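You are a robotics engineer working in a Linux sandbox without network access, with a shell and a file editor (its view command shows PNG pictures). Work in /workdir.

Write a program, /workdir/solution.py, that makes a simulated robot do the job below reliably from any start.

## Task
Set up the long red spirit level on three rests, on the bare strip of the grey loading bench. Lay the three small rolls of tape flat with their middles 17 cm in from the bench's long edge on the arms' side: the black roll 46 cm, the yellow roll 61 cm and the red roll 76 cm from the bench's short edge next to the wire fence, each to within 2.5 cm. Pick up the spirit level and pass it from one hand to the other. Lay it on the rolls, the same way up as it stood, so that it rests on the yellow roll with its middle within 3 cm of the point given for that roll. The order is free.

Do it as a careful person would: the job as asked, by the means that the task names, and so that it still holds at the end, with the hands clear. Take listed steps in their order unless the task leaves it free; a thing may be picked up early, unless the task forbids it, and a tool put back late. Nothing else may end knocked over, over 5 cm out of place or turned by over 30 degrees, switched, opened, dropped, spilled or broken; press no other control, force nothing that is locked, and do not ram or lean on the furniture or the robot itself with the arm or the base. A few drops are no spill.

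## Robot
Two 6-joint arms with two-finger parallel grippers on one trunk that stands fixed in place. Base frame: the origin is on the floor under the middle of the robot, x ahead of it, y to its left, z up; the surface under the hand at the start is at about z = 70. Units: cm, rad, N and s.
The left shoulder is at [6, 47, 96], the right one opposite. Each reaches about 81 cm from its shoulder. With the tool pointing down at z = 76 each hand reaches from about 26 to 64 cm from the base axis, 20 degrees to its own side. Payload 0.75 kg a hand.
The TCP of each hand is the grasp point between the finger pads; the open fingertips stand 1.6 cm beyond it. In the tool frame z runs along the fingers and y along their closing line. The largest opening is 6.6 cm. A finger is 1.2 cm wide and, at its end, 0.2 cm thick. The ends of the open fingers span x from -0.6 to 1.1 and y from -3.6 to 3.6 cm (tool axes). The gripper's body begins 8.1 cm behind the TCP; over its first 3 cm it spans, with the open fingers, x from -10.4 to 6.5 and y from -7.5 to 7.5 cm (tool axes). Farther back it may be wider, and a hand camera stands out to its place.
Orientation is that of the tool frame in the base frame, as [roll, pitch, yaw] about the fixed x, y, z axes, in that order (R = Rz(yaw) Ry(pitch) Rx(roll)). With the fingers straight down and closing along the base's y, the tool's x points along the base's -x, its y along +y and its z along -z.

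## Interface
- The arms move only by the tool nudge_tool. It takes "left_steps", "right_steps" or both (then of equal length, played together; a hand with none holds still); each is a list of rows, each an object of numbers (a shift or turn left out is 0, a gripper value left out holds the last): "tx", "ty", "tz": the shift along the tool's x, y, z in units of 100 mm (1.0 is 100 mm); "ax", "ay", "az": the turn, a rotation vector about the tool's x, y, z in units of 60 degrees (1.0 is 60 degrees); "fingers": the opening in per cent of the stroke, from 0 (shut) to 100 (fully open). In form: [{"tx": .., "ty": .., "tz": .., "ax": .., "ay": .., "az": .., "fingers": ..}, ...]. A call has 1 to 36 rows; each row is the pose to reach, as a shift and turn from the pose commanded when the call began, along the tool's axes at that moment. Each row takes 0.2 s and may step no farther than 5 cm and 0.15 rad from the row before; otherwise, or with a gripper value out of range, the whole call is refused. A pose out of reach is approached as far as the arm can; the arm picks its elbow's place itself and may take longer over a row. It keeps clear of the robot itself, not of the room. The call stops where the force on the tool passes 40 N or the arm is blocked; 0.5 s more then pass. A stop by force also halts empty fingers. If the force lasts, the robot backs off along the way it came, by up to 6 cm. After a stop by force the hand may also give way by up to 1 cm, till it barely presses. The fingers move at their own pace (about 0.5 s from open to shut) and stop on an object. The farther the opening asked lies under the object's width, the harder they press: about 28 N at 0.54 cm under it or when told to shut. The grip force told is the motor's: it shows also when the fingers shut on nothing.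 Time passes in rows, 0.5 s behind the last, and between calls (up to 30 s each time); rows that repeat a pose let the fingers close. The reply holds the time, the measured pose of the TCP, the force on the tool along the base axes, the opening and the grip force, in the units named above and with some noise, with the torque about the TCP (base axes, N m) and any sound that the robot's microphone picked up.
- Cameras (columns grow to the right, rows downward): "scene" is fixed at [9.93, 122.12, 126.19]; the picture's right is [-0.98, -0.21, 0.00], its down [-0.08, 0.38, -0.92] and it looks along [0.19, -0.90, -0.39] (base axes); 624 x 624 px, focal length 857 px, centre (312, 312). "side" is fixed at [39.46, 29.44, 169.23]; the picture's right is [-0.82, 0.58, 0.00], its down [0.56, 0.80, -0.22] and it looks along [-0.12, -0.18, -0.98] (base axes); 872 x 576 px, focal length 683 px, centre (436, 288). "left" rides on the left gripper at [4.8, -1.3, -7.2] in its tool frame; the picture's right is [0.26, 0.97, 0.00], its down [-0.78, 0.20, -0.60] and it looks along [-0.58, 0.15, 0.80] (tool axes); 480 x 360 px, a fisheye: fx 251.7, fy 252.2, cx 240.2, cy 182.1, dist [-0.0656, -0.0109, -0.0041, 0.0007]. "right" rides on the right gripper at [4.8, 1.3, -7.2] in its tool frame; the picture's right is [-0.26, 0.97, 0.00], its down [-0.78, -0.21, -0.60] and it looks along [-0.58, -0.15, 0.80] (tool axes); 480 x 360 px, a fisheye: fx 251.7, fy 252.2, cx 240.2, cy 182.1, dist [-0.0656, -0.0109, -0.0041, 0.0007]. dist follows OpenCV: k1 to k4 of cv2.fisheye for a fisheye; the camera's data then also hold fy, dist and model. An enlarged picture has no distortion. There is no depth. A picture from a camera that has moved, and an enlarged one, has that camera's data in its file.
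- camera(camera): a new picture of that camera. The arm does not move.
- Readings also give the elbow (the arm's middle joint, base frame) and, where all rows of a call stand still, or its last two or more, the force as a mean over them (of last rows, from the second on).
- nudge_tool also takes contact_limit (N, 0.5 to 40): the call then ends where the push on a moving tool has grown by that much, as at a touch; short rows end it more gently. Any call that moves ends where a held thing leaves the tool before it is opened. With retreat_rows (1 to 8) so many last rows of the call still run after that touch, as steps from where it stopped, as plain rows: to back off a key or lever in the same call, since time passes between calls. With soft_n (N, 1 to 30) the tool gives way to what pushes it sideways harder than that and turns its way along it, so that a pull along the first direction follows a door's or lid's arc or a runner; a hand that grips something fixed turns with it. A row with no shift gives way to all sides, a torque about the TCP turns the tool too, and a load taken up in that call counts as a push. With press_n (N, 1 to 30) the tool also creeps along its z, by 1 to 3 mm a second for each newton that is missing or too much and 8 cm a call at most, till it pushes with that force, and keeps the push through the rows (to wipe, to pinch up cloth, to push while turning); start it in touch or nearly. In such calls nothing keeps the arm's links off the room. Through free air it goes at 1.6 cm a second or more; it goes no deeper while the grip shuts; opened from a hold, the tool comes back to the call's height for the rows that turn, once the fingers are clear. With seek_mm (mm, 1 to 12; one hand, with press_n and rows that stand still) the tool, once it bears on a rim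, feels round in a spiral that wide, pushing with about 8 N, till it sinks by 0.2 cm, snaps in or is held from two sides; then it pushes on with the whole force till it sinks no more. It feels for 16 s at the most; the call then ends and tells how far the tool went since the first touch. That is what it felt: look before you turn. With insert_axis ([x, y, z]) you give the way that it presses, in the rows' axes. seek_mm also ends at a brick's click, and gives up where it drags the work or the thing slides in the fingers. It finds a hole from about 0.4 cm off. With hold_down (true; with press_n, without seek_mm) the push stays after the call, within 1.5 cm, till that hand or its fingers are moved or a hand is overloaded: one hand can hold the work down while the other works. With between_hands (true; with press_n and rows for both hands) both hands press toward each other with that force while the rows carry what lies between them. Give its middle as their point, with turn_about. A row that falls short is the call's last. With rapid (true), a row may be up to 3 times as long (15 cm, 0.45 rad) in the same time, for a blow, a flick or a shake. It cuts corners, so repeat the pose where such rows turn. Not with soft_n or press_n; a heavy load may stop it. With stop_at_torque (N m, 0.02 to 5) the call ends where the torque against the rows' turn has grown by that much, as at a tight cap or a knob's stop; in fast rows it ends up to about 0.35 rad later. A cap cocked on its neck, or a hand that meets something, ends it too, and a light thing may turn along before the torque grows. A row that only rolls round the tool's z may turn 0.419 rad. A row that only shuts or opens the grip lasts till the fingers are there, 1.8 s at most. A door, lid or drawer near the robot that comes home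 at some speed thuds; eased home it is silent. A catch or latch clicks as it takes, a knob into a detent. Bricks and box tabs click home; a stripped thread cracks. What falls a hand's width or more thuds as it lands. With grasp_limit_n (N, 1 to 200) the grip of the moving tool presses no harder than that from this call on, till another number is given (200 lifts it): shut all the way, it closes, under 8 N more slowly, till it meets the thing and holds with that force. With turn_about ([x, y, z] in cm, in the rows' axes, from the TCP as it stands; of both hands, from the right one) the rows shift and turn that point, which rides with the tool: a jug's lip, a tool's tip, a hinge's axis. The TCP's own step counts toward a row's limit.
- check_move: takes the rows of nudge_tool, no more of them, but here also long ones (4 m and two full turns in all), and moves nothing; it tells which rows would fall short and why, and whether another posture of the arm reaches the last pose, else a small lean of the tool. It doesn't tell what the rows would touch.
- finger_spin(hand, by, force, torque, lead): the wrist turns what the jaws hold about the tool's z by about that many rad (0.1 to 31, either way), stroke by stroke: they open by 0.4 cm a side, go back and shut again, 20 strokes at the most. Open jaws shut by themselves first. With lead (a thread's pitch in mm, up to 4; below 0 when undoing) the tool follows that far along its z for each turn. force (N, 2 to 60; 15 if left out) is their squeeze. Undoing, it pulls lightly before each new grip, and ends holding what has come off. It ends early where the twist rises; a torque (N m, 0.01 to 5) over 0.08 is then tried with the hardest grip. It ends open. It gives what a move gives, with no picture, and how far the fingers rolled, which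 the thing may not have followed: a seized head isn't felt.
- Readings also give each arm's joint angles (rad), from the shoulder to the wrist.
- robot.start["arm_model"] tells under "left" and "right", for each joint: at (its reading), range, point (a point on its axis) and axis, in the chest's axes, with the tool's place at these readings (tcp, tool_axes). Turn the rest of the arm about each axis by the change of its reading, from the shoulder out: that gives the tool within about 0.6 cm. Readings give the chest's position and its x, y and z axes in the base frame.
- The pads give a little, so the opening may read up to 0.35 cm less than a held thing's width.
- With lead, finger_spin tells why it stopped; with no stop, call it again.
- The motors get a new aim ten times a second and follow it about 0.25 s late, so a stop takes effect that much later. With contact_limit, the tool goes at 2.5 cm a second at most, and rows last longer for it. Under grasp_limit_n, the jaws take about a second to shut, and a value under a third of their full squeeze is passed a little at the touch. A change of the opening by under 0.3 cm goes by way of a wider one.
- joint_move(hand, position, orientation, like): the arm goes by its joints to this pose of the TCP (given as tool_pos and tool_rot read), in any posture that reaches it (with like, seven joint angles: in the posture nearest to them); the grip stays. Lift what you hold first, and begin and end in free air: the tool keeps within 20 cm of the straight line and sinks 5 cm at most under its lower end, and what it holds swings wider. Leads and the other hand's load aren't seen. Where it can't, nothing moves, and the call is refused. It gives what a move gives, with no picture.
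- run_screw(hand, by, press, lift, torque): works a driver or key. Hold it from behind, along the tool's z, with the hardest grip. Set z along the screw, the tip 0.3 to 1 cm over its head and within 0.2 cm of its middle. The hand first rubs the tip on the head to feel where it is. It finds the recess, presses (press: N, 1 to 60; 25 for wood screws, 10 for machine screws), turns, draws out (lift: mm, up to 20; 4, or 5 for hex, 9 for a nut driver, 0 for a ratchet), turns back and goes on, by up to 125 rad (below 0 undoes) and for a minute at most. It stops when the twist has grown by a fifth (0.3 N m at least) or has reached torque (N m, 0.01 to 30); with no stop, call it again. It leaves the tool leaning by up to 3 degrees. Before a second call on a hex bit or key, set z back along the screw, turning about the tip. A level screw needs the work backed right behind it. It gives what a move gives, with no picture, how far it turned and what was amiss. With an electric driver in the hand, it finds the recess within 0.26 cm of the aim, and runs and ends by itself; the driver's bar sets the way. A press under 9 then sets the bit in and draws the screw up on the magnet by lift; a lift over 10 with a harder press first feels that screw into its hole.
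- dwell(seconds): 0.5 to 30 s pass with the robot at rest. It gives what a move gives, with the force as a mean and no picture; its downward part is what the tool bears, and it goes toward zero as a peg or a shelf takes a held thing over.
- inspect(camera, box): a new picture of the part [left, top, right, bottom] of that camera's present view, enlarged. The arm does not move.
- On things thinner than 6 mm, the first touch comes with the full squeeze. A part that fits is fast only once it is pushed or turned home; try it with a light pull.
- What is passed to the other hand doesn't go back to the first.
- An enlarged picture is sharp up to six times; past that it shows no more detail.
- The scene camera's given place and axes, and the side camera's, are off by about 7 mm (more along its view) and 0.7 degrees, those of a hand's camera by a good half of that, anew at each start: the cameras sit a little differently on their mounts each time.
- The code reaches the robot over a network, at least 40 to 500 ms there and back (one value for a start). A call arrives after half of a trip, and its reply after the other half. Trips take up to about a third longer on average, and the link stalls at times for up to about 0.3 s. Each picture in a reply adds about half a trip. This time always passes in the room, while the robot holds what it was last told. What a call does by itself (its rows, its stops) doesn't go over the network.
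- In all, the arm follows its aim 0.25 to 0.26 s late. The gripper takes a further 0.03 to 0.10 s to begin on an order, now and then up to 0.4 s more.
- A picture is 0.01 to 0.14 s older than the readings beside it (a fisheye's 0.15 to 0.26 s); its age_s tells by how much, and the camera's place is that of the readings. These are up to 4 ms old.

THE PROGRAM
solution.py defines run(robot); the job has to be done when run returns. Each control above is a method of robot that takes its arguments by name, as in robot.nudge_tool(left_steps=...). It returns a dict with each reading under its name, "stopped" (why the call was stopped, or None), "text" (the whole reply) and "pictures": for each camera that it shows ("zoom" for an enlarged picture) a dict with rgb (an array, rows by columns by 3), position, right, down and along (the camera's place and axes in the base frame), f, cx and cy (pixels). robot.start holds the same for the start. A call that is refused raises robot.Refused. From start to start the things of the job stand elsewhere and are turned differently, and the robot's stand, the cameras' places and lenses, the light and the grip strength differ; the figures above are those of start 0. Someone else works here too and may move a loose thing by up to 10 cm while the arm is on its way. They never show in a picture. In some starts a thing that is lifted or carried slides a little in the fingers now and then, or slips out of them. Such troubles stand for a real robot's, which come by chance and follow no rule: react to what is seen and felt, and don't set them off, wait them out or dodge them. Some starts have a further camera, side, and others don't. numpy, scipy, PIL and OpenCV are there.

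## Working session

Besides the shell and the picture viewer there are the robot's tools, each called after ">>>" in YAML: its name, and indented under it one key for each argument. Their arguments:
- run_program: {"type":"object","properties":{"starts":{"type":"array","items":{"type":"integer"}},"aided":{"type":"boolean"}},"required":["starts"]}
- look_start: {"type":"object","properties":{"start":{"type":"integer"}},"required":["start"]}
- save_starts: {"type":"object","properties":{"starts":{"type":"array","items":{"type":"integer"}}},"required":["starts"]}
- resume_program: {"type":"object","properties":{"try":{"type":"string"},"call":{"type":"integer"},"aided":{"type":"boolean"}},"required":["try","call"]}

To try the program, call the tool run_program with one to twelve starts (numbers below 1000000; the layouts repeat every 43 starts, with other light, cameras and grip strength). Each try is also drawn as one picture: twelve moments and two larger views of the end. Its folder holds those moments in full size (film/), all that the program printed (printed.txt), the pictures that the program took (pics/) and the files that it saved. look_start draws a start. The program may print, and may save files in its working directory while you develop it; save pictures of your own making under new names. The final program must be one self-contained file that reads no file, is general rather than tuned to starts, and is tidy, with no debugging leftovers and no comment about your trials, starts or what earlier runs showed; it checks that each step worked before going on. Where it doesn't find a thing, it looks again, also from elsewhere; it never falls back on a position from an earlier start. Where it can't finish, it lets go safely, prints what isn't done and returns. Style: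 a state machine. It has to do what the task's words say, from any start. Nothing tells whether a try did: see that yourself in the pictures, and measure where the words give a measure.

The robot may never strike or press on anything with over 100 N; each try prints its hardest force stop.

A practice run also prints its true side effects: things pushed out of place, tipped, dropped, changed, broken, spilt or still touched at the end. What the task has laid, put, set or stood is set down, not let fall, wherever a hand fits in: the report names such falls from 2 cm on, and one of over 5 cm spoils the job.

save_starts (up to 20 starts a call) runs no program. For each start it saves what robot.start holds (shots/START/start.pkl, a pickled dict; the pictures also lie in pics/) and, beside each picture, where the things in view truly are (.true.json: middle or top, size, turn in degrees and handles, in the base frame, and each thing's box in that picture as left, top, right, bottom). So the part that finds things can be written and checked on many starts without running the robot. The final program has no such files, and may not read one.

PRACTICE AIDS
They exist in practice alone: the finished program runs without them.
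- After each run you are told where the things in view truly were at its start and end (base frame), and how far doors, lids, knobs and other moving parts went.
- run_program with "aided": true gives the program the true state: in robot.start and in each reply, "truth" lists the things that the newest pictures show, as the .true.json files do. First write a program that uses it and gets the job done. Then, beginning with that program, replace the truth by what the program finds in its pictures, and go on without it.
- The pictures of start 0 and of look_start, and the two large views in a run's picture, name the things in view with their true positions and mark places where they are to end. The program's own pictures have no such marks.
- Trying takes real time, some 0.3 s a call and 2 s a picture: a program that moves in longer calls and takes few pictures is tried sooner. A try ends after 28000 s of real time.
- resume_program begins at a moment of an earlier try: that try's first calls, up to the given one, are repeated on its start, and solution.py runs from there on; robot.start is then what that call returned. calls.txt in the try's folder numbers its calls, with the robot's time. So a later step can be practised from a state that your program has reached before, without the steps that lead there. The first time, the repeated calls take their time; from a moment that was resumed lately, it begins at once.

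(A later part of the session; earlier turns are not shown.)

>>> run_program:
  starts: [4,20]
  aided: true

```text
start 4: the program ran to its end; ended at 141 s after 73 calls; force stops 0; side effects: none; picture: runs/006_start4/film.png
truly, at the start (base frame, cm): insulating tape middle [51.4, 42.5, 70.9], turned 134.0 degrees; loading bench bare strip top [44.5, 5.0, 70.0], turned 90.0 degrees; insulating tape middle [48.0, -12.5, 70.9], turned 148.0 degrees; insulating tape middle [42.1, 0.3, 70.9], turned 177.0 degrees; spirit level middle [35.1, -4.6, 72.6], turned 90.0 degrees; battery cell middle [73.2, 23.7, 84.7], turned 90.0 degrees; battery cell middle [73.3, 36.2, 84.7], turned 90.0 degrees; battery cell middle [73.2, 11.3, 84.7], turned 90.0 degrees; microfibre cloth middle [44.8, 51.7, 70.5], its own corners [[35.5, 61.5, 70.3], [35.0, 42.9, 70.3], [53.1, 42.6, 72.6], [54.1, 60.8, 70.3]], 100% lying open
truly, at the end (base frame, cm): insulating tape middle [51.4, 42.5, 70.9], turned 134.0 degrees; loading bench bare strip top [44.5, 5.0, 70.0], turned 90.0 degrees; insulating tape middle [48.0, -12.5, 70.9], turned 148.0 degrees; insulating tape middle [50.9, 1.3, 70.9], turned 180.0 degrees; spirit level middle [40.2, -3.5, 72.6], turned 90.0 degrees; microfibre cloth middle [44.8, 51.7, 70.5], its own corners [[35.5, 61.5, 70.3], [35.0, 42.9, 70.3], [53.1, 42.6, 72.6], [54.1, 60.8, 70.3]], 100% lying open; battery cell middle [73.3, -13.6, 84.7], turned 90.0 degrees; battery cell middle [73.3, -1.2, 84.7], turned 90.0 degrees; battery cell middle [73.3, -26.2, 84.7], turned 90.0 degrees; battery cell middle [73.2, 11.3, 84.7], turned 90.0 degrees

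start 20: the program ran to its end; ended at 121 s after 69 calls; force stops 0; side effects: none; picture: runs/006_start20/film.png
truly, at the start (base frame, cm): insulating tape middle [54.6, 21.8, 70.9], turned 26.0 degrees; loading bench bare strip top [44.5, 0.0, 70.0], turned 90.0 degrees; insulating tape middle [50.0, -24.1, 70.9], turned -143.0 degrees; insulating tape middle [41.7, -0.8, 70.9], turned 97.0 degrees; spirit level middle [35.1, -5.8, 72.6], turned 90.0 degrees; battery cell middle [73.3, -18.6, 84.7], turned 90.0 degrees; battery cell middle [73.3, -6.2, 84.7], turned 90.0 degrees; battery cell middle [73.2, 18.7, 84.7], turned 90.0 degrees; battery cell middle [73.3, -31.2, 84.7], turned 90.0 degrees; battery cell middle [73.2, 6.3, 84.7], turned 90.0 degrees; battery cell middle [73.3, 31.2, 84.7], turned 90.0 degrees; microfibre cloth middle [44.8, 46.8, 70.3], its own corners [[35.5, 56.6, 70.3], [34.9, 38.0, 70.3], [53.5, 37.3, 70.3], [54.1, 55.9, 70.3]], 100% lying open; battery cell middle [73.3, -43.6, 84.7], turned 90.0 degrees
truly, at the end (base frame, cm): insulating tape middle [54.6, 21.8, 70.9], turned 26.0 degrees; loading bench bare strip top [44.5, 0.0, 70.0], turned 90.0 degrees; insulating tape middle [50.0, -24.1, 70.9], turned -143.0 degrees; insulating tape middle [46.0, -0.2, 70.9], turned 107.0 degrees; spirit level middle [41.3, -4.2, 72.6], turned 94.0 degrees; microfibre cloth middle [44.8, 46.8, 70.3], its own corners [[35.5, 56.6, 70.3], [34.9, 38.0, 70.3], [53.5, 37.3, 70.3], [54.1, 55.9, 70.3]], 100% lying open; battery cell middle [73.3, -6.2, 84.7], turned 90.0 degrees; battery cell middle [73.3, -18.6, 84.7], turned 90.0 degrees; battery cell middle [73.2, 6.3, 84.7], turned 90.0 degrees; battery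 cell middle [73.3, -31.2, 84.7], turned 90.0 degrees; battery cell middle [73.2, 18.7, 84.7], turned 90.0 degrees
```

```bash
cd /workdir; for s in 4 20; do sed -e "s/'name': 'spirit level', //; s/'size': \[45.0, 2.2, 5.2\], //" runs/006_start$s/notes.txt; done
```

```text
[15] left {0: 65} {}
[15] right {0: 64} {'black': [48.0, -11.9]}
[15] left {0: 40} {'red': [50.9, 43.2]}
[15] right {0: 11} {'black': [48.1, -11.9], 'yellow': [42.1, 1.0]}
[15] left {0: 13} {'yellow': [42.1, 0.9]}
[15] right {0: 19, 1: 20} {}
[15] bench err [0.59 0.28 0.  ] 0.59
[15] black [0.08 0.64]
[15] yellow [0.   0.67]
[15] red [-0.47  0.71]
[15] left [ 0.58 -0.35 -0.21 -1.84 -0.25 -0.1 ] [-0.04  0.08  0.1 ] [ 0.04  0.11 -0.13  0.05  0.1  -0.12 -0.01  0.15 -0.13]
[15] right [-0.66  0.02 -0.24  3.02 -0.03 -2.16] [ 0.04 -0.08 -0.04] [ 1.04  0.32 -0.88  1.04  0.42 -0.94  1.04  0.27 -0.93]
[15] level [0.03 1.1  0.25] 90.53 0.98 89
[15] level [-0.07  0.35  0.01] 90.43 0.99 67
[19] hover fit [-0.07  0.41  0.12] 1.00 60
[20] arrive [0.24 0.14 0.03]
[23] settle 0.14 [0.02 0.17 0.2 ]
[24] off 4 width 2.18 33.20 [{'centre': [35.0, -4.6, 72.6], 'yaw': 90.0, 'tilt': 0, 'foot_top_z': [70.0, 75.2]}]
[25] lift [ 0.69 -0.34  2.  ] [-0.9, 0.4, -16.0] [{'centre': [35.7, -5.1, 74.6], 'yaw': 90.0, 'tilt': 1, 'foot_top_z': [71.9, 77.4]}]
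[26] 5s 2.18 [{'centre': [35.9, -5.0, 74.9], 'yaw': 90.0, 'tilt': 1, 'foot_top_z': [72.1, 77.6]}]
[29] down [1.24 0.2  0.44] [{'centre': [36.3, -4.5, 73.1], 'yaw': 89.0, 'tilt': 1, 'foot_top_z': [70.2, 76.0]}]
[31] after [{'centre': [36.3, -4.4, 72.6], 'yaw': 90.0, 'tilt': 0, 'foot_top_z': [70.0, 75.2]}]
[34] hover fit [-0.07  0.4   0.07] 1.00 72
[35] arrive [0.26 0.42 0.58]
[37] settle 0.10 [ 0.14 -0.14 -0.19]
[38] off 7 width 2.16 33.00 [{'centre': [36.3, -4.4, 72.6], 'yaw': 90.0, 'tilt': 0, 'foot_top_z': [70.0, 75.2]}]
[39] lift [ 0.87 -0.35  1.97] [-0.9, 0.9, -15.4] [{'centre': [37.2, -4.6, 74.6], 'yaw': 90.0, 'tilt': 1, 'foot_top_z': [71.6, 77.5]}]
[40] 5s 2.16 [{'centre': [37.3, -4.5, 74.8], 'yaw': 90.0, 'tilt': 1, 'foot_top_z': [71.9, 77.7]}]
[43] down [1.36 0.34 0.78] [{'centre': [37.6, -3.9, 73.2], 'yaw': 90.0, 'tilt': 2, 'foot_top_z': [70.0, 76.5]}]
[45] after [{'centre': [37.7, -3.9, 72.6], 'yaw': 90.0, 'tilt': 0, 'foot_top_z': [70.0, 75.2]}]
[48] hover fit [-0.11  0.47 -0.01] 0.97 67
[49] arrive [-0.07 -0.02 -0.01]
[49] settle 0.08 [ 0.04 -0.09 -0.08]
[50] off 0 width 2.16 33.30 [{'centre': [37.7, -3.9, 72.6], 'yaw': 90.0, 'tilt': 0, 'foot_top_z': [70.0, 75.2]}]
[51] lift [ 0.62 -0.67  1.4 ] [-0.5, 0.6, -15.5] [{'centre': [38.3, -4.8, 74.0], 'yaw': 90.0, 'tilt': 2, 'foot_top_z': [71.1, 76.9]}]
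[52] 5s 2.16 [{'centre': [38.4, -4.7, 74.3], 'yaw': 90.0, 'tilt': 1, 'foot_top_z': [71.5, 77.1]}]
[55] down [1.17 0.1  0.64] [{'centre': [38.8, -4.0, 73.2], 'yaw': 90.0, 'tilt': 1, 'foot_top_z': [70.2, 76.3]}]
[57] after [{'centre': [38.9, -3.9, 72.6], 'yaw': 90.0, 'tilt': 0, 'foot_top_z': [70.0, 75.2]}]
[60] hover fit [-0.22  0.44  0.05] 1.00 70
[61] arrive [-0.13 -0.07 -0.26]
[65] settle 0.07 [-0.26  0.05 -0.23]
[66] off 4 width 2.18 32.70 [{'centre': [38.8, -3.8, 72.6], 'yaw': 90.0, 'tilt': 0, 'foot_top_z': [70.0, 75.2]}]
[67] lift [ 0.74 -0.35  2.1 ] [0.6, 1.3, -14.5] [{'centre': [39.6, -4.1, 74.6], 'yaw': 90.0, 'tilt': 1, 'foot_top_z': [71.8, 77.4]}]
[68] 5s 2.18 [{'centre': [39.7, -4.0, 74.9], 'yaw': 90.0, 'tilt': 0, 'foot_top_z': [72.2, 77.6]}]
[71] down [1.36 0.33 1.06] [{'centre': [40.2, -3.5, 73.0], 'yaw': 90.0, 'tilt': 1, 'foot_top_z': [70.0, 75.9]}]
[73] after [{'centre': [40.2, -3.5, 72.6], 'yaw': 90.0, 'tilt': 0, 'foot_top_z': [70.0, 75.2]}]
[15] left {0: 67} {'red': [54.9, 21.4]}
[15] right {0: 62} {'black': [49.6, -25.0]}
[15] left {0: 36} {}
[15] right {0: 12} {'black': [49.8, -24.9], 'yellow': [41.9, -1.4]}
[15] left {0: 12} {'yellow': [41.9, -1.5], 'red': [55.0, 21.4]}
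[15] right {0: 26, 1: 17} {'black': [49.8, -25.0]}
[15] bench err [-0.51 -0.22  0.  ] -0.64
[15] black [-0.23 -0.88]
[15] yellow [ 0.17 -0.61]
[15] red [ 0.41 -0.46]
[15] left [ 0.28 -0.07 -0.26 -0.15 -0.76 -2.31] [ 0.02  0.05 -0.06] [ 0.55 -0.16  0.    0.55 -0.13 -0.03  0.55 -0.14  0.01]
[15] right [ 0.86 -0.01  0.33 -5.36  0.91 -0.28] [-0.02 -0.05  0.02] [ 0.09 -0.31 -0.05  0.19 -0.06 -0.74  0.11 -0.31 -0.09]
[15] level [ 0.11 -0.2   0.05] 89.76 0.91 61
[15] level [-0.   -0.77 -0.02] 89.21 0.93 99
[15] level [ 0.07 -0.71  0.05] 89.29 0.97 62
[15] level [ 0.06 -0.25  0.06] 89.39 0.98 52
[19] hover fit [ 0.11 -0.46 -0.28] 0.91 71
[20] arrive [ 0.17  0.08 -0.15]
[24] settle 0.12 [-0.15  0.12  0.1 ]
[25] off 4 width 2.18 33.30 [{'centre': [35.2, -5.8, 72.6], 'yaw': 90.0, 'tilt': 0, 'foot_top_z': [70.0, 75.2]}]
[26] lift [ 0.97 -0.06  2.52] [-0.6, 0.8, -15.1] [{'centre': [36.2, -5.8, 74.9], 'yaw': 90.0, 'tilt': 1, 'foot_top_z': [72.3, 77.6]}]
[27] 5s 2.18 [{'centre': [36.3, -5.6, 75.2], 'yaw': 90.0, 'tilt': 1, 'foot_top_z': [72.5, 78.0]}]
[30] down [1.08 0.17 0.36] [{'centre': [36.3, -5.6, 72.9], 'yaw': 90.0, 'tilt': 1, 'foot_top_z': [70.1, 75.7]}]
[32] after [{'centre': [36.2, -5.6, 72.6], 'yaw': 91.0, 'tilt': 0, 'foot_top_z': [70.0, 75.2]}]
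[35] hover fit [ 0.22 -0.28 -0.45] 0.67 59
[36] arrive [0.04 0.02 0.36]
[37] settle 0.09 [0.05 0.01 0.03]
[38] off 7 width 2.18 33.10 [{'centre': [36.4, -5.5, 72.6], 'yaw': 91.0, 'tilt': 0, 'foot_top_z': [70.0, 75.2]}]
[39] lift [ 0.56 -0.6   1.86] [-1.5, 0.5, -15.0] [{'centre': [37.0, -6.3, 74.4], 'yaw': 91.0, 'tilt': 1, 'foot_top_z': [71.6, 77.2]}]
[40] 5s 2.18 [{'centre': [37.1, -6.1, 74.7], 'yaw': 91.0, 'tilt': 1, 'foot_top_z': [72.0, 77.4]}]
[43] down [1.22 0.28 0.61] [{'centre': [37.7, -5.4, 73.4], 'yaw': 91.0, 'tilt': 1, 'foot_top_z': [70.3, 76.4]}]
[45] after [{'centre': [37.7, -5.3, 72.6], 'yaw': 91.0, 'tilt': 0, 'foot_top_z': [70.0, 75.2]}]
[48] hover fit [ 0.2  -0.49 -0.56] 0.90 63
[49] arrive [-0.05 -0.   -0.06]
[49] settle 0.08 [ 0.01 -0.03 -0.11]
[50] off 0 width 2.17 33.00 [{'centre': [37.9, -5.3, 72.6], 'yaw': 91.0, 'tilt': 0, 'foot_top_z': [70.0, 75.2]}]
[51] lift [ 0.55 -0.54  1.52] [-0.6, 0.3, -14.3] [{'centre': [38.5, -5.8, 74.2], 'yaw': 91.0, 'tilt': 1, 'foot_top_z': [71.2, 77.1]}]
[52] 5s 2.17 [{'centre': [38.6, -5.7, 74.5], 'yaw': 91.0, 'tilt': 1, 'foot_top_z': [71.6, 77.3]}]
[55] down [1.55 0.67 1.71] [{'centre': [39.5, -4.6, 74.4], 'yaw': 91.0, 'tilt': 2, 'foot_top_z': [71.0, 77.8]}]
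[57] after [{'centre': [39.7, -4.7, 72.6], 'yaw': 91.0, 'tilt': 0, 'foot_top_z': [70.0, 75.2]}]
[60] hover fit [ 0.25  1.44 -0.67] 0.71 67
[61] arrive [-0.05 -0.   -0.02]
[61] settle 0.05 [-0.09  0.01 -0.15]
[62] off 4 width 2.19 33.00 [{'centre': [39.9, -4.7, 72.6], 'yaw': 91.0, 'tilt': 0, 'foot_top_z': [70.0, 75.2]}]
[63] lift [ 0.58 -0.66  1.41] [0.7, 2.1, -14.8] [{'centre': [40.4, -5.4, 74.0], 'yaw': 91.0, 'tilt': 2, 'foot_top_z': [70.9, 77.0]}]
[64] 5s 2.19 [{'centre': [40.6, -5.3, 74.4], 'yaw': 91.0, 'tilt': 1, 'foot_top_z': [71.5, 77.4]}]
[67] down [1.52 0.58 1.67] [{'centre': [41.4, -4.1, 74.4], 'yaw': 91.0, 'tilt': 2, 'foot_top_z': [71.0, 77.8]}]
[69] after [{'centre': [41.3, -4.2, 72.6], 'yaw': 94.0, 'tilt': 0, 'foot_top_z': [70.0, 75.2]}]
```

```bash
cd /workdir && ls -la . src dev runs | head -100 && cat src/p1_head.py
```

```text
.:
total 88
drwxr-xr-x  9 agent agent  4096 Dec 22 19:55 .
drwxr-xr-x 22 root  root   4096 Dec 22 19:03 ..
drwxr-xr-x  2 agent agent  4096 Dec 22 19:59 dev
drwxr-xr-x  2 agent agent  4096 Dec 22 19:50 my
drwxr-xr-x  2 agent agent  4096 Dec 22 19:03 pics
drwxr-xr-x  8 agent agent  4096 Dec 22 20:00 runs
-rw-r--r--  1 agent agent   914 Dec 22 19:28 sheet.py
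drwxr-xr-x 62 agent agent  4096 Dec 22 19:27 shots
-rw-r--r--  1 agent agent 41029 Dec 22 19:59 solution.py
drwxr-xr-x  2 agent agent  4096 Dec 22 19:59 src
drwxr-xr-x  3 agent agent  4096 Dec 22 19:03 start0
-rw-r--r--  1 agent agent   656 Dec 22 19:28 summ.py

dev:
total 80
drwxr-xr-x 2 agent agent 4096 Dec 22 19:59 .
drwxr-xr-x 9 agent agent 4096 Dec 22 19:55 ..
-rw-r--r-- 1 agent agent 1325 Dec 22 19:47 an1.py
-rw-r--r-- 1 agent agent 1460 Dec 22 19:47 an2.py
-rw-r--r-- 1 agent agent 4153 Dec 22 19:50 an3.py
-rw-r--r-- 1 agent agent 4402 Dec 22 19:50 an4.py
-rw-r--r-- 1 agent agent 1886 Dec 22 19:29 base.py
-rw-r--r-- 1 agent agent  923 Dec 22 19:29 e1.py
-rw-r--r-- 1 agent agent 1130 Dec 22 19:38 e2.py
-rw-r--r-- 1 agent agent 3038 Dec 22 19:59 e3.py
-rw-r--r-- 1 agent agent 2881 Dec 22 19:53 fing.py
-rw-r--r-- 1 agent agent 3337 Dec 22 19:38 kin.py
-rw-r--r-- 1 agent agent 4320 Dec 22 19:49 pnp.py
-rw-r--r-- 1 agent agent 1396 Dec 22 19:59 rec.py
-rw-r--r-- 1 agent agent  849 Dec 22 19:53 t.py
-rw-r--r-- 1 agent agent 1963 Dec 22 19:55 tv.py
-rw-r--r-- 1 agent agent 1418 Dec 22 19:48 vis0.py

runs:
total 32
drwxr-xr-x 8 agent agent 4096 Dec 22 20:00 .
drwxr-xr-x 9 agent agent 4096 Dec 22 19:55 ..
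drwxr-xr-x 4 agent agent 4096 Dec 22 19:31 004_start2
drwxr-xr-x 4 agent agent 4096 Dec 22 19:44 005_start2
drwxr-xr-x 4 agent agent 4096 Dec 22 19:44 005_start3
drwxr-xr-x 4 agent agent 4096 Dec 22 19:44 005_start8
drwxr-xr-x 4 agent agent 4096 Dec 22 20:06 006_start20
drwxr-xr-x 4 agent agent 4096 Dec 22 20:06 006_start4

src:
total 52
drwxr-xr-x 2 agent agent  4096 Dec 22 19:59 .
drwxr-xr-x 9 agent agent  4096 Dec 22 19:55 ..
-rw-r--r-- 1 agent agent  3686 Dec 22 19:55 p1_head.py
-rw-r--r-- 1 agent agent 16402 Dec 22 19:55 p2_vision.py
-rw-r--r-- 1 agent agent  9214 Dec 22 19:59 p3_arm.py
-rw-r--r-- 1 agent agent  7293 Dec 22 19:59 p4_scene.py
"""Lay three rolls of tape in a row on the bench, pass the spirit level from hand to hand and rest it on them.

Units are cm and rad, in the robot's base frame. The hand cameras find the things and the bench's
edges, and the same pictures calibrate the arms' joint offsets. The job itself is a state machine (Job).
"""
import itertools
import math
from collections import namedtuple

import cv2
import numpy as np
from scipy.spatial.transform import Rotation

# The task's measures: from the bench's edge on the arms' side, and from its edge at the fence (to the right).
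GOAL_INSET = 17.0
GOAL_ALONG = {"black": 46.0, "yellow": 61.0, "red": 76.0}

# Sizes of the things.
BENCH_TOP, BENCH_LENGTH, STRIP_DEPTH = 70.0, 122.0, 30.0
TRAY_TOP, CELLS_INSET, CELLS_TOP = 80.5, 34.5, 95.5
ROLL_RADIUS, ROLL_HOLE, ROLL_HEIGHT = 3.1, 1.7, 1.9
LEVEL_HALF = np.array([22.5, 1.1, 2.6])
LEVEL_RED, LEVEL_NOTCH = 21.65, 2.35

# The gripper. Finger points are (x, distance out from the pad, z) in the tool frame.
FULL_OPENING, TIP = 6.6, 1.6
FINGER_HULL = np.array([[x, y, z] for z, xs, ys in ((TIP, (-0.3, 0.85), (0.0, 0.3)), (-3.5, (-2.3, 2.4), (0.2, 2.4)),
                                                    (-8.0, (-3.0, 3.0), (0.3, 2.6))) for x in xs for y in ys])
FINGER_EDGES = (([-0.17, 0.0, TIP], [0.8, 0.0, TIP], [0.0, -1.0, 0.3]),
                ([-0.17, 0.0, TIP], [-1.04, 0.23, -0.9], [-1.0, -1.0, 0.0]),
                ([0.8, 0.22, TIP], [1.31, 1.29, -0.9], [1.0, 1.0, 0.5]))

UP = np.array([0.0, 0.0, 1.0])
Pose = namedtuple("Pose", "pos axes")


# ---------------------------------------------------------------- geometry

def turn(vector):
    """The rotation matrix of a rotation vector."""
    return cv2.Rodrigues(np.asarray(vector, float))[0]


def turn_of(matrix):
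    """The rotation vector of a rotation matrix."""
    return Rotation.from_matrix(matrix).as_rotvec()


def compose(outer, inner):
    return Pose(outer.pos + outer.axes @ inner.pos, outer.axes @ inner.axes)


def inverse(pose):
    return Pose(-pose.axes.T @ pose.pos, pose.axes.T)


def place(pose, points):
    """Points given in a pose's own frame, in the outer frame."""
    return np.asarray(points, float) @ pose.axes.T + pose.pos


def within(pose, points):
    """Points of the outer frame, in a pose's own frame."""
    return (np.asarray(points, float) - pose.pos) @ pose.axes


def shifted(pose, shift):
    return Pose(pose.pos + shift, pose.axes)


def blend(first, second, part):
    return Pose(first.pos + part * (second.pos - first.pos),
                first.axes @ turn(part * turn_of(first.axes.T @ second.axes)))


def flat_pose(x, y, z, yaw=0.0):
    return Pose(np.array([x, y, z], float), turn(yaw * UP))


def yaw_of(pose):
    return math.atan2(pose.axes[1, 0], pose.axes[0, 0])


def tool_axes(heading, lean):
    """Fingers down, leaning forward toward a heading; the hand camera looks that way."""
    return turn(heading * UP) @ turn([0.0, -lean, 0.0]) @ np.diag([-1.0, 1.0, -1.0])


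def unit(vectors):
    return vectors / np.maximum(np.linalg.norm(vectors, axis=-1, keepdims=True), 1e-9)


def apart(first, second):
    """Distance in the horizontal plane."""
    return float(np.hypot(first[0] - second[0], first[1] - second[1]))


def ramp(values, low, high):
    return np.clip((values - low) / (high - low), 0.0, 1.0)


def box_points(low, high, step):
    """A grid of points that fills a box."""
    lines = [np.linspace(a, b, max(2, round((b - a) / step) + 1)) for a, b in zip(low, high)]
    return np.array(list(itertools.product(*lines)))


def finger_points(points, opening, side):
    return (np.asarray(points, float) + [0.0, opening / 2, 0.0]) * [1.0, side, 1.0]
```

```bash
cd /workdir && cat src/p2_vision.py
```

```text
# ---------------------------------------------------------------- pictures

Fit = namedtuple("Fit", "pose support count pixels")


def sample(image, pixels):
    pixels = np.asarray(pixels, np.float32)
    grid = pixels if pixels.ndim == 3 else pixels[None]
    values = cv2.remap(image, grid[..., 0], grid[..., 1], cv2.INTER_LINEAR)
    return values if pixels.ndim == 3 else values[0]


def flat_grid(xs, ys, z):
    return np.stack(np.broadcast_arrays(xs[:, None], ys[None, :], z), axis=-1)


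class View:
    """A picture, its camera model and the best estimate of where the camera was (pose)."""

    def __init__(self, picture):
        left, _, right = np.linalg.svd(np.column_stack([picture["right"], picture["down"], picture["along"]]))
        self.read = self.pose = Pose(np.array(picture["position"], float), left @ right)
        self.focal = np.array([picture["f"], picture.get("fy", picture["f"])], float)
        self.centre = np.array([picture["cx"], picture["cy"]], float) - 0.5
        self.fisheye = np.array(picture["dist"], float) if picture.get("model") == "fisheye" else None
        rgb = cv2.GaussianBlur(np.asarray(picture["rgb"], np.float32), (0, 0), 0.7)
        rows, columns = np.indices(rgb.shape[:2])
        self.free = np.zeros(rgb.shape[:2], np.float32)
        self.free[3:-3, 3:-3] = 1.0
        if self.fisheye is not None:
            self.free[np.hypot(columns - self.centre[0], rows - self.centre[1]) > 0.92 * self.focal[0]] = 0.0
        self.tone = rgb / self.bench_colour(rgb)
        red, green, blue = np.moveaxis(self.tone, 2, 0)
        self.pale = self.tone.min(axis=2)
        self.redness = (red - green) / (red + green + 0.1)
        self.yellowness = (np.minimum(red, green) - blue) / (np.minimum(red, green) + blue + 0.1)

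    def bench_colour(self, rgb):
        """The colour of the bench, which is the palest large area at its height in front of the robot."""
        pixels = self.project(flat_grid(np.arange(25.0, 60.0), np.arange(-50.0, 50.0), BENCH_TOP)).reshape(-1, 2)
        colours = sample(rgb, pixels)[sample(self.free, pixels) > 0.99]
        if len(colours) < 30:
            colours = rgb[self.free > 0]
        low, high = np.percentile(colours.min(axis=1), [65, 90])
        chosen = colours[(colours.min(axis=1) >= low) & (colours.min(axis=1) <= high)]
        return np.maximum(np.median(chosen, axis=0), 1.0)

    def to_pixels(self, local):
        """Pixels of points given in the camera's own frame."""
        radius = np.maximum(np.hypot(local[..., 0], local[..., 1]), 1e-9)
        angle = np.minimum(np.arctan2(radius, local[..., 2]), 1.45)
        if self.fisheye is None:
            spread = np.tan(angle)
        else:
            spread = angle * np.polyval(np.r_[self.fisheye[::-1], 1.0], angle ** 2)
        return local[..., :2] * (spread / radius)[..., None] * self.focal + self.centre

    def project(self, points):
        return self.to_pixels(within(self.pose, points))

    def rays(self, pixels):
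        """Unit rays of pixels, in the camera's own frame."""
        offset = (pixels - self.centre) / self.focal
        spread = np.linalg.norm(offset, axis=-1)
        angle = np.arctan(spread)
        if self.fisheye is not None:
            for _ in range(12):
                angle = spread / np.polyval(np.r_[self.fisheye[::-1], 1.0], angle ** 2)
        return np.column_stack([unit(offset) * np.sin(angle)[:, None], np.cos(angle)])

    def hide(self, corners, margin):
        """Takes the picture of a convex body out of the area that is searched."""
        points = np.vstack([np.linspace(a, b, 8) for a, b in itertools.combinations(corners, 2)])
        hull = cv2.convexHull(self.project(points).astype(np.int32))
        cv2.fillConvexPoly(self.free, hull, 0.0)
        cv2.polylines(self.free, [hull], True, 0.0, 2 * margin)

    def sees(self, points):
        return sample(self.free, self.project(points)) > 0.99


def straight_edge(start, end, outward, step):
    """Points of an outline, with the direction along it and the one out of the thing."""
    start, end = np.asarray(start, float), np.asarray(end, float)
    count = max(2, round(float(np.linalg.norm(end - start)) / step))
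    points = start + (end - start) * ((np.arange(count) + 0.5) / count)[:, None]
    return np.stack(np.broadcast_arrays(points, unit(end - start), np.asarray(outward, float)))


def match_edges(view, image, outline, reach, least):
    """Looks across an outline for the steepest outward rise. Gives pixels, normals, and masks: seen, matched."""
    points, along, outward = outline
    pixels = view.project(points)
    normals = unit(view.project(points + 0.02 * along) - pixels)[:, ::-1] * [1.0, -1.0]
    normals *= np.sign(np.sum((view.project(points + 0.02 * outward) - pixels) * normals, axis=1))[:, None]
    offsets = np.arange(-reach - 1.5, reach + 1.6, 0.5)
    track = pixels[:, None] + offsets[None, :, None] * normals[:, None]
    profile, free = sample(image, track), sample(view.free, track) > 0.99
    rise = (profile[:, 4:] - profile[:, :-4]) * (free[:, 4:] & free[:, :-4])
    best, index = np.clip(rise.argmax(axis=1), 1, rise.shape[1] - 2), np.arange(len(points))
    before, peak, after = rise[index, best - 1], rise[index, best], rise[index, best + 1]
    offset = offsets[2:-2][best] + 0.25 * (after - before) / np.maximum(2 * peak - before - after, 1e-6)
    middle = len(offsets) // 2
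    seen = free[:, middle - 3:middle + 4].all(axis=1)
    matched = seen & (peak > least) & (np.minimum(before, after) > 0) & (peak >= np.maximum(before, after))
    return pixels + np.where(matched, offset, 0.0)[:, None] * normals, normals, seen, matched


def fit_outline(view, image, outline_of, start, freedom, reaches, least):
    """Moves a thing until its outline lies on the edges in the picture.

    outline_of gives the outline in the thing's frame for an eye in that frame; freedom holds how far it may
    shift along, and turn about, its own axes. Support is the share of the visible outline that found an edge.
    """
    freedom = np.asarray(freedom, float)
    change = np.zeros(6)

    def moved(values):
        return compose(start, Pose((values * freedom)[:3], turn((values * freedom)[3:])))

    for reach in reaches:
        pose = moved(change)
        local = outline_of(within(pose, view.pose.pos))
        outline = place(pose, local[0]), local[1] @ pose.axes.T, local[2] @ pose.axes.T
        pixels, normals, seen, matched = match_edges(view, image, outline, reach, least)
        if matched.sum() < 5:
            return Fit(start, 0.0, 0, pixels[matched])
        points, pixels, normals = local[0][matched], pixels[matched], normals[matched]

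        def misses(values):
            return np.sum((view.project(place(moved(values), points)) - pixels) * normals, axis=1)

        for _ in range(4):
            miss = misses(change)
            slopes = np.column_stack([(misses(change + 1e-3 * step) - miss) / 1e-3 for step in np.eye(6)])
            weighted = slopes / (1 + (miss / max(0.6, reach / 3)) ** 2)[:, None]
            change -= np.linalg.solve(weighted.T @ slopes + np.eye(6), weighted.T @ miss + change)
    close = np.abs(misses(change)) < 1.2
    return Fit(moved(change), close.sum() / seen.sum(), int(close.sum()), pixels[close])


def find_fingers(view, tool, opening):
    """Where the fingertips show the tool to be, as a shift along its own axes; None where they don't show."""
    outline = np.concatenate([straight_edge(finger_points(a, opening, side), finger_points(b, opening, side),
                                            np.multiply(out, [1.0, side, 1.0]), 0.2)[:, 1:-1]
                              for side in (-1, 1) for a, b, out in FINGER_EDGES], axis=1)
    fit = fit_outline(view, view.tone[..., 1].copy(), lambda eye: outline, tool, [0.5, 0.5, 0.5, 0, 0, 0],
                      (24, 14, 7, 3, 2), 0.1)
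    return within(tool, fit.pose.pos) if fit.support > 0.7 else None


def roll_outline(eye):
    angles = np.arange(48) * 2 * math.pi / 48
    outward = np.column_stack([np.cos(angles), np.sin(angles), 0 * angles])
    points = ROLL_RADIUS * outward
    points[outward @ eye < ROLL_RADIUS, 2] = ROLL_HEIGHT
    return np.stack([points, np.cross(UP, outward), outward])


def ring_mean(values, free, inner, outer, step):
    """The mean of a map over a ring round each of its cells, and the share of that ring which is in view."""
    span = np.arange(-math.ceil(outer / step), math.ceil(outer / step) + 1) * step
    radius = np.hypot(span[:, None], span[None, :])
    kernel = ((radius >= inner) & (radius <= outer)).astype(np.float32)
    share = cv2.filter2D(free, -1, kernel / kernel.sum(), borderType=cv2.BORDER_CONSTANT)
    total = cv2.filter2D(values * free, -1, kernel / kernel.sum(), borderType=cv2.BORDER_CONSTANT)
    return total / np.maximum(share, 0.05), share


def find_roll(view, colour, area):
    """The roll of a colour, lying flat within (x, x, y, y): a Fit with the middle of its underside, or None."""
    step = 0.2
    xs, ys = np.arange(area[0] - 5, area[1] + 5, step), np.arange(area[2] - 5, area[3] + 5, step)
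    pixels = view.project(flat_grid(xs, ys, BENCH_TOP + ROLL_HEIGHT))
    free = (sample(view.free, pixels) > 0.99).astype(np.float32)
    if colour == "black":
        tone = sample(view.tone, pixels)
        tape = ramp(-tone.max(axis=2), -0.75, -0.55) * ramp(-np.ptp(tone, axis=2), -0.2, -0.1)
        core = ramp(tone[..., 0] - tone[..., 2], 0.04, 0.16) * ramp(-sample(view.redness, pixels), -0.25, -0.15)
        unlike = 1 - ring_mean(core, free, ROLL_HOLE, ROLL_HOLE + 0.35, step)[0]
    else:
        tape = (ramp(sample(view.redness, pixels), 0.15, 0.28) if colour == "red" else
                ramp(sample(view.yellowness, pixels), 0.15, 0.3) * ramp(sample(view.tone, pixels)[..., 0], 0.4, 0.7))
        unlike = ring_mean(tape, free, 0.0, ROLL_HOLE - 0.3, step)[0]
    body, share = ring_mean(tape, free, ROLL_HOLE + 0.55, ROLL_RADIUS - 0.15, step)
    around = ring_mean(tape, free, ROLL_RADIUS + 0.4, ROLL_RADIUS + 1.2, step)[0]
    score = (body - 0.8 * unlike - 0.6 * around) * ramp(share, 0.25, 0.6)
    for _ in range(3):
        row, column = np.unravel_index(score.argmax(), score.shape)
        if score[row, column] < 0.15:
            break
        guess = flat_pose(xs[row], ys[column], BENCH_TOP)
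        size = view.focal[0] / np.linalg.norm(guess.pos - view.pose.pos)
        fit = fit_outline(view, view.pale, roll_outline, guess, [1, 1, 1, 0, 0, 0], (max(3.0, 0.7 * size), 3, 2), 0.06)
        if fit.support > 0.5 and fit.count >= 16 and np.linalg.norm(fit.pose.pos - guess.pos) < 3.0:
            return fit
        score[np.hypot(xs[:, None] - xs[row], ys[None, :] - ys[column]) < 2.0] = 0.0
    return None


def level_outline(eye):
    """The outline of the level's red part; its x runs along it and its z through the vial."""
    edges = []
    facing = {(axis, sign): sign * eye[axis] > LEVEL_HALF[axis] for axis in (1, 2) for sign in (-1, 1)}
    for side, top, end in itertools.product((-1, 1), repeat=3):
        corner = LEVEL_HALF * [0, side, top]
        if facing[1, side] != facing[2, top]:
            near = LEVEL_NOTCH + 0.5 if top > 0 else 0.0
            edges.append(straight_edge(corner + [end * near, 0, 0], corner + [end * (LEVEL_RED - 0.5), 0, 0],
                                       [0, side, top], 0.8))
    for (axis, sign), end in itertools.product([key for key in facing if facing[key]], (-1, 1)):
        middle = np.array([end * LEVEL_RED, 0.0, 0.0]) + sign * LEVEL_HALF[axis] * np.eye(3)[axis]
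        half = 0.8 * LEVEL_HALF[3 - axis] * np.eye(3)[3 - axis]
        edges.append(straight_edge(middle - half, middle + half, [end, 0, 0], 0.5))
    if facing[2, 1] and abs(eye[0]) > LEVEL_NOTCH:
        rim = np.array([math.copysign(LEVEL_NOTCH, eye[0]), 0.0, LEVEL_HALF[2]])
        edges.append(straight_edge(rim - [0, 0.4, 0], rim + [0, 0.4, 0], [-rim[0], 0, 0], 0.3))
    return np.concatenate(edges, axis=1) if edges else np.zeros((3, 1, 3))


def fit_level(view, guess, freedom, reaches):
    return fit_outline(view, -view.redness, level_outline, guess, freedom, reaches, 0.05)


def find_level(view, area, base=BENCH_TOP, lying=False):
    """The level on a surface at height base, standing or else lying on a side: a Fit, or None."""
    step = 0.3
    height, width = 2 * LEVEL_HALF[[1, 2] if lying else [2, 1]]
    xs, ys = np.arange(area[0], area[1], step), np.arange(area[2], area[3], step)
    red = ((view.redness > 0.22) * view.free).astype(np.float32)
    solid = np.logical_and.reduce([sample(red, view.project(flat_grid(xs, ys, base + part * height))) > 0.5
                                   for part in (0.1, 0.5, 0.9)])
    cells = flat_grid(xs, ys, base)[solid][:, :2]
    if len(cells) * step ** 2 < 6 * width:
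        return None
    bands = []
    for yaw in np.radians(np.arange(0.0, 180.0, 1.0)):
        across = cells @ [-math.sin(yaw), math.cos(yaw)]
        counts = np.convolve(np.bincount(((across - across.min()) / step).astype(int)), np.ones(round(width / step)))
        bands.append((counts.max(), yaw, across.min() + (counts.argmax() + 1) * step - width / 2))
    _, yaw, across = max(bands)
    line = flat_pose(-across * math.sin(yaw), across * math.cos(yaw), base + height / 2, yaw)
    run = np.arange(-110.0, 110.0, step)
    axis = place(line, run[:, None] * [1.0, 0.0, 0.0] + (height / 2 - 0.3) * UP)
    vial = np.mean([sample(view.yellowness * (view.redness < 0.02), view.project(axis - 0.9 * UP + side * line.axes[:, 1]))
                    > 0.3 for side in ((-1.5, 1.5) if lying else (0.0,))], axis=0)
    reach = np.abs(np.arange(-90, 91)) * step
    score = (np.convolve((2 * sample(red, view.project(axis)) - 1) * view.sees(axis),
                         (reach > LEVEL_NOTCH) * np.where(reach < LEVEL_RED, 1.0, -1.0), "same")
             + 2 * np.convolve(vial, reach < LEVEL_NOTCH, "same"))
    guess = shifted(line, run[score.argmax()] * line.axes[:, 0])
    if lying:
        sides = place(guess, [[[x, y * side, 0.0] for x in (-1, 0, 1) for y in (1.2, 1.6, 2.0)] for side in (1, -1)])
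        notch = 1.0 if np.diff(sample(view.redness, view.project(sides)).mean(axis=1)) > 0 else -1.0
        guess = Pose(guess.pos, guess.axes @ turn([-notch * math.pi / 2, 0.0, 0.0]))
    freedom = [2.0, 0.15, 1.5, 0.0, 0.1, 0.005] if lying else [2.0, 1.5, 0.15, 0.0, 0.005, 0.1]
    fit = fit_level(view, guess, freedom, (12, 6, 3, 2))
    return fit if fit.support > 0.5 and fit.count >= 25 else None


def find_bench_edge(view, edge, length, slack):
    """Pixels of one of the bench's edges, or None. The edge runs along the pose's x; the bench lies toward its y."""
    step = 0.25
    along, across = np.arange(1.0, length - 1.0, 0.5), np.arange(-slack - 1.0, slack + 1.0, step)
    pixels = view.project(place(edge, flat_grid(along, across, 0.0)))
    plain = (view.free * (view.redness < 0.1) * (view.yellowness < 0.2)).astype(np.float32)
    usable = cv2.erode((sample(plain, pixels) > 0.99).astype(np.uint8), np.ones((1, 7), np.uint8))[:, 2:-2]
    pale = sample(view.pale, pixels)
    rise = ramp(pale[:, 4:] - pale[:, :-4], 0.04, 0.25) * ramp(pale[:, 4:], 0.6, 0.8) * usable
    rows, columns = np.nonzero(rise)
    if len(rows) < 20:
        return None
    lines = []
    for slope in np.arange(-1.0, 1.001, 0.025) * min(0.16, 0.02 * slack):
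        offset = across[2:-2][columns] - slope * along[rows]
        votes = np.convolve(np.bincount(((offset - offset.min()) / step).astype(int), rise[rows, columns]), [1, 2, 1], "same")
        lines.append((votes.max(), slope, offset.min() + (votes.argmax() + 0.5) * step))
    _, slope, offset = max(lines)
    guess = compose(edge, flat_pose(0.0, offset, 0.0, math.atan(slope)))
    outline = straight_edge([1.0, 0, 0], [length - 1.0, 0, 0], [0, -1, 0], 1.0)
    points = place(guess, outline[0])
    keep = np.linalg.norm(points - view.pose.pos, axis=1) < 50.0
    for side in (-0.8, 0.8):
        keep &= sample(plain, view.project(points + side * guess.axes[:, 1])) > 0.99
    keep &= sample(view.pale, view.project(points + 0.8 * guess.axes[:, 1])) > 0.65
    if keep.sum() < 10:
        return None
    fit = fit_outline(view, -view.pale, lambda eye: outline[:, keep], guess, [0, 1.0, 0, 0, 0, 0.05], (4, 2), 0.05)
    return fit.pixels if fit.support > 0.5 and fit.count >= 10 else None
```

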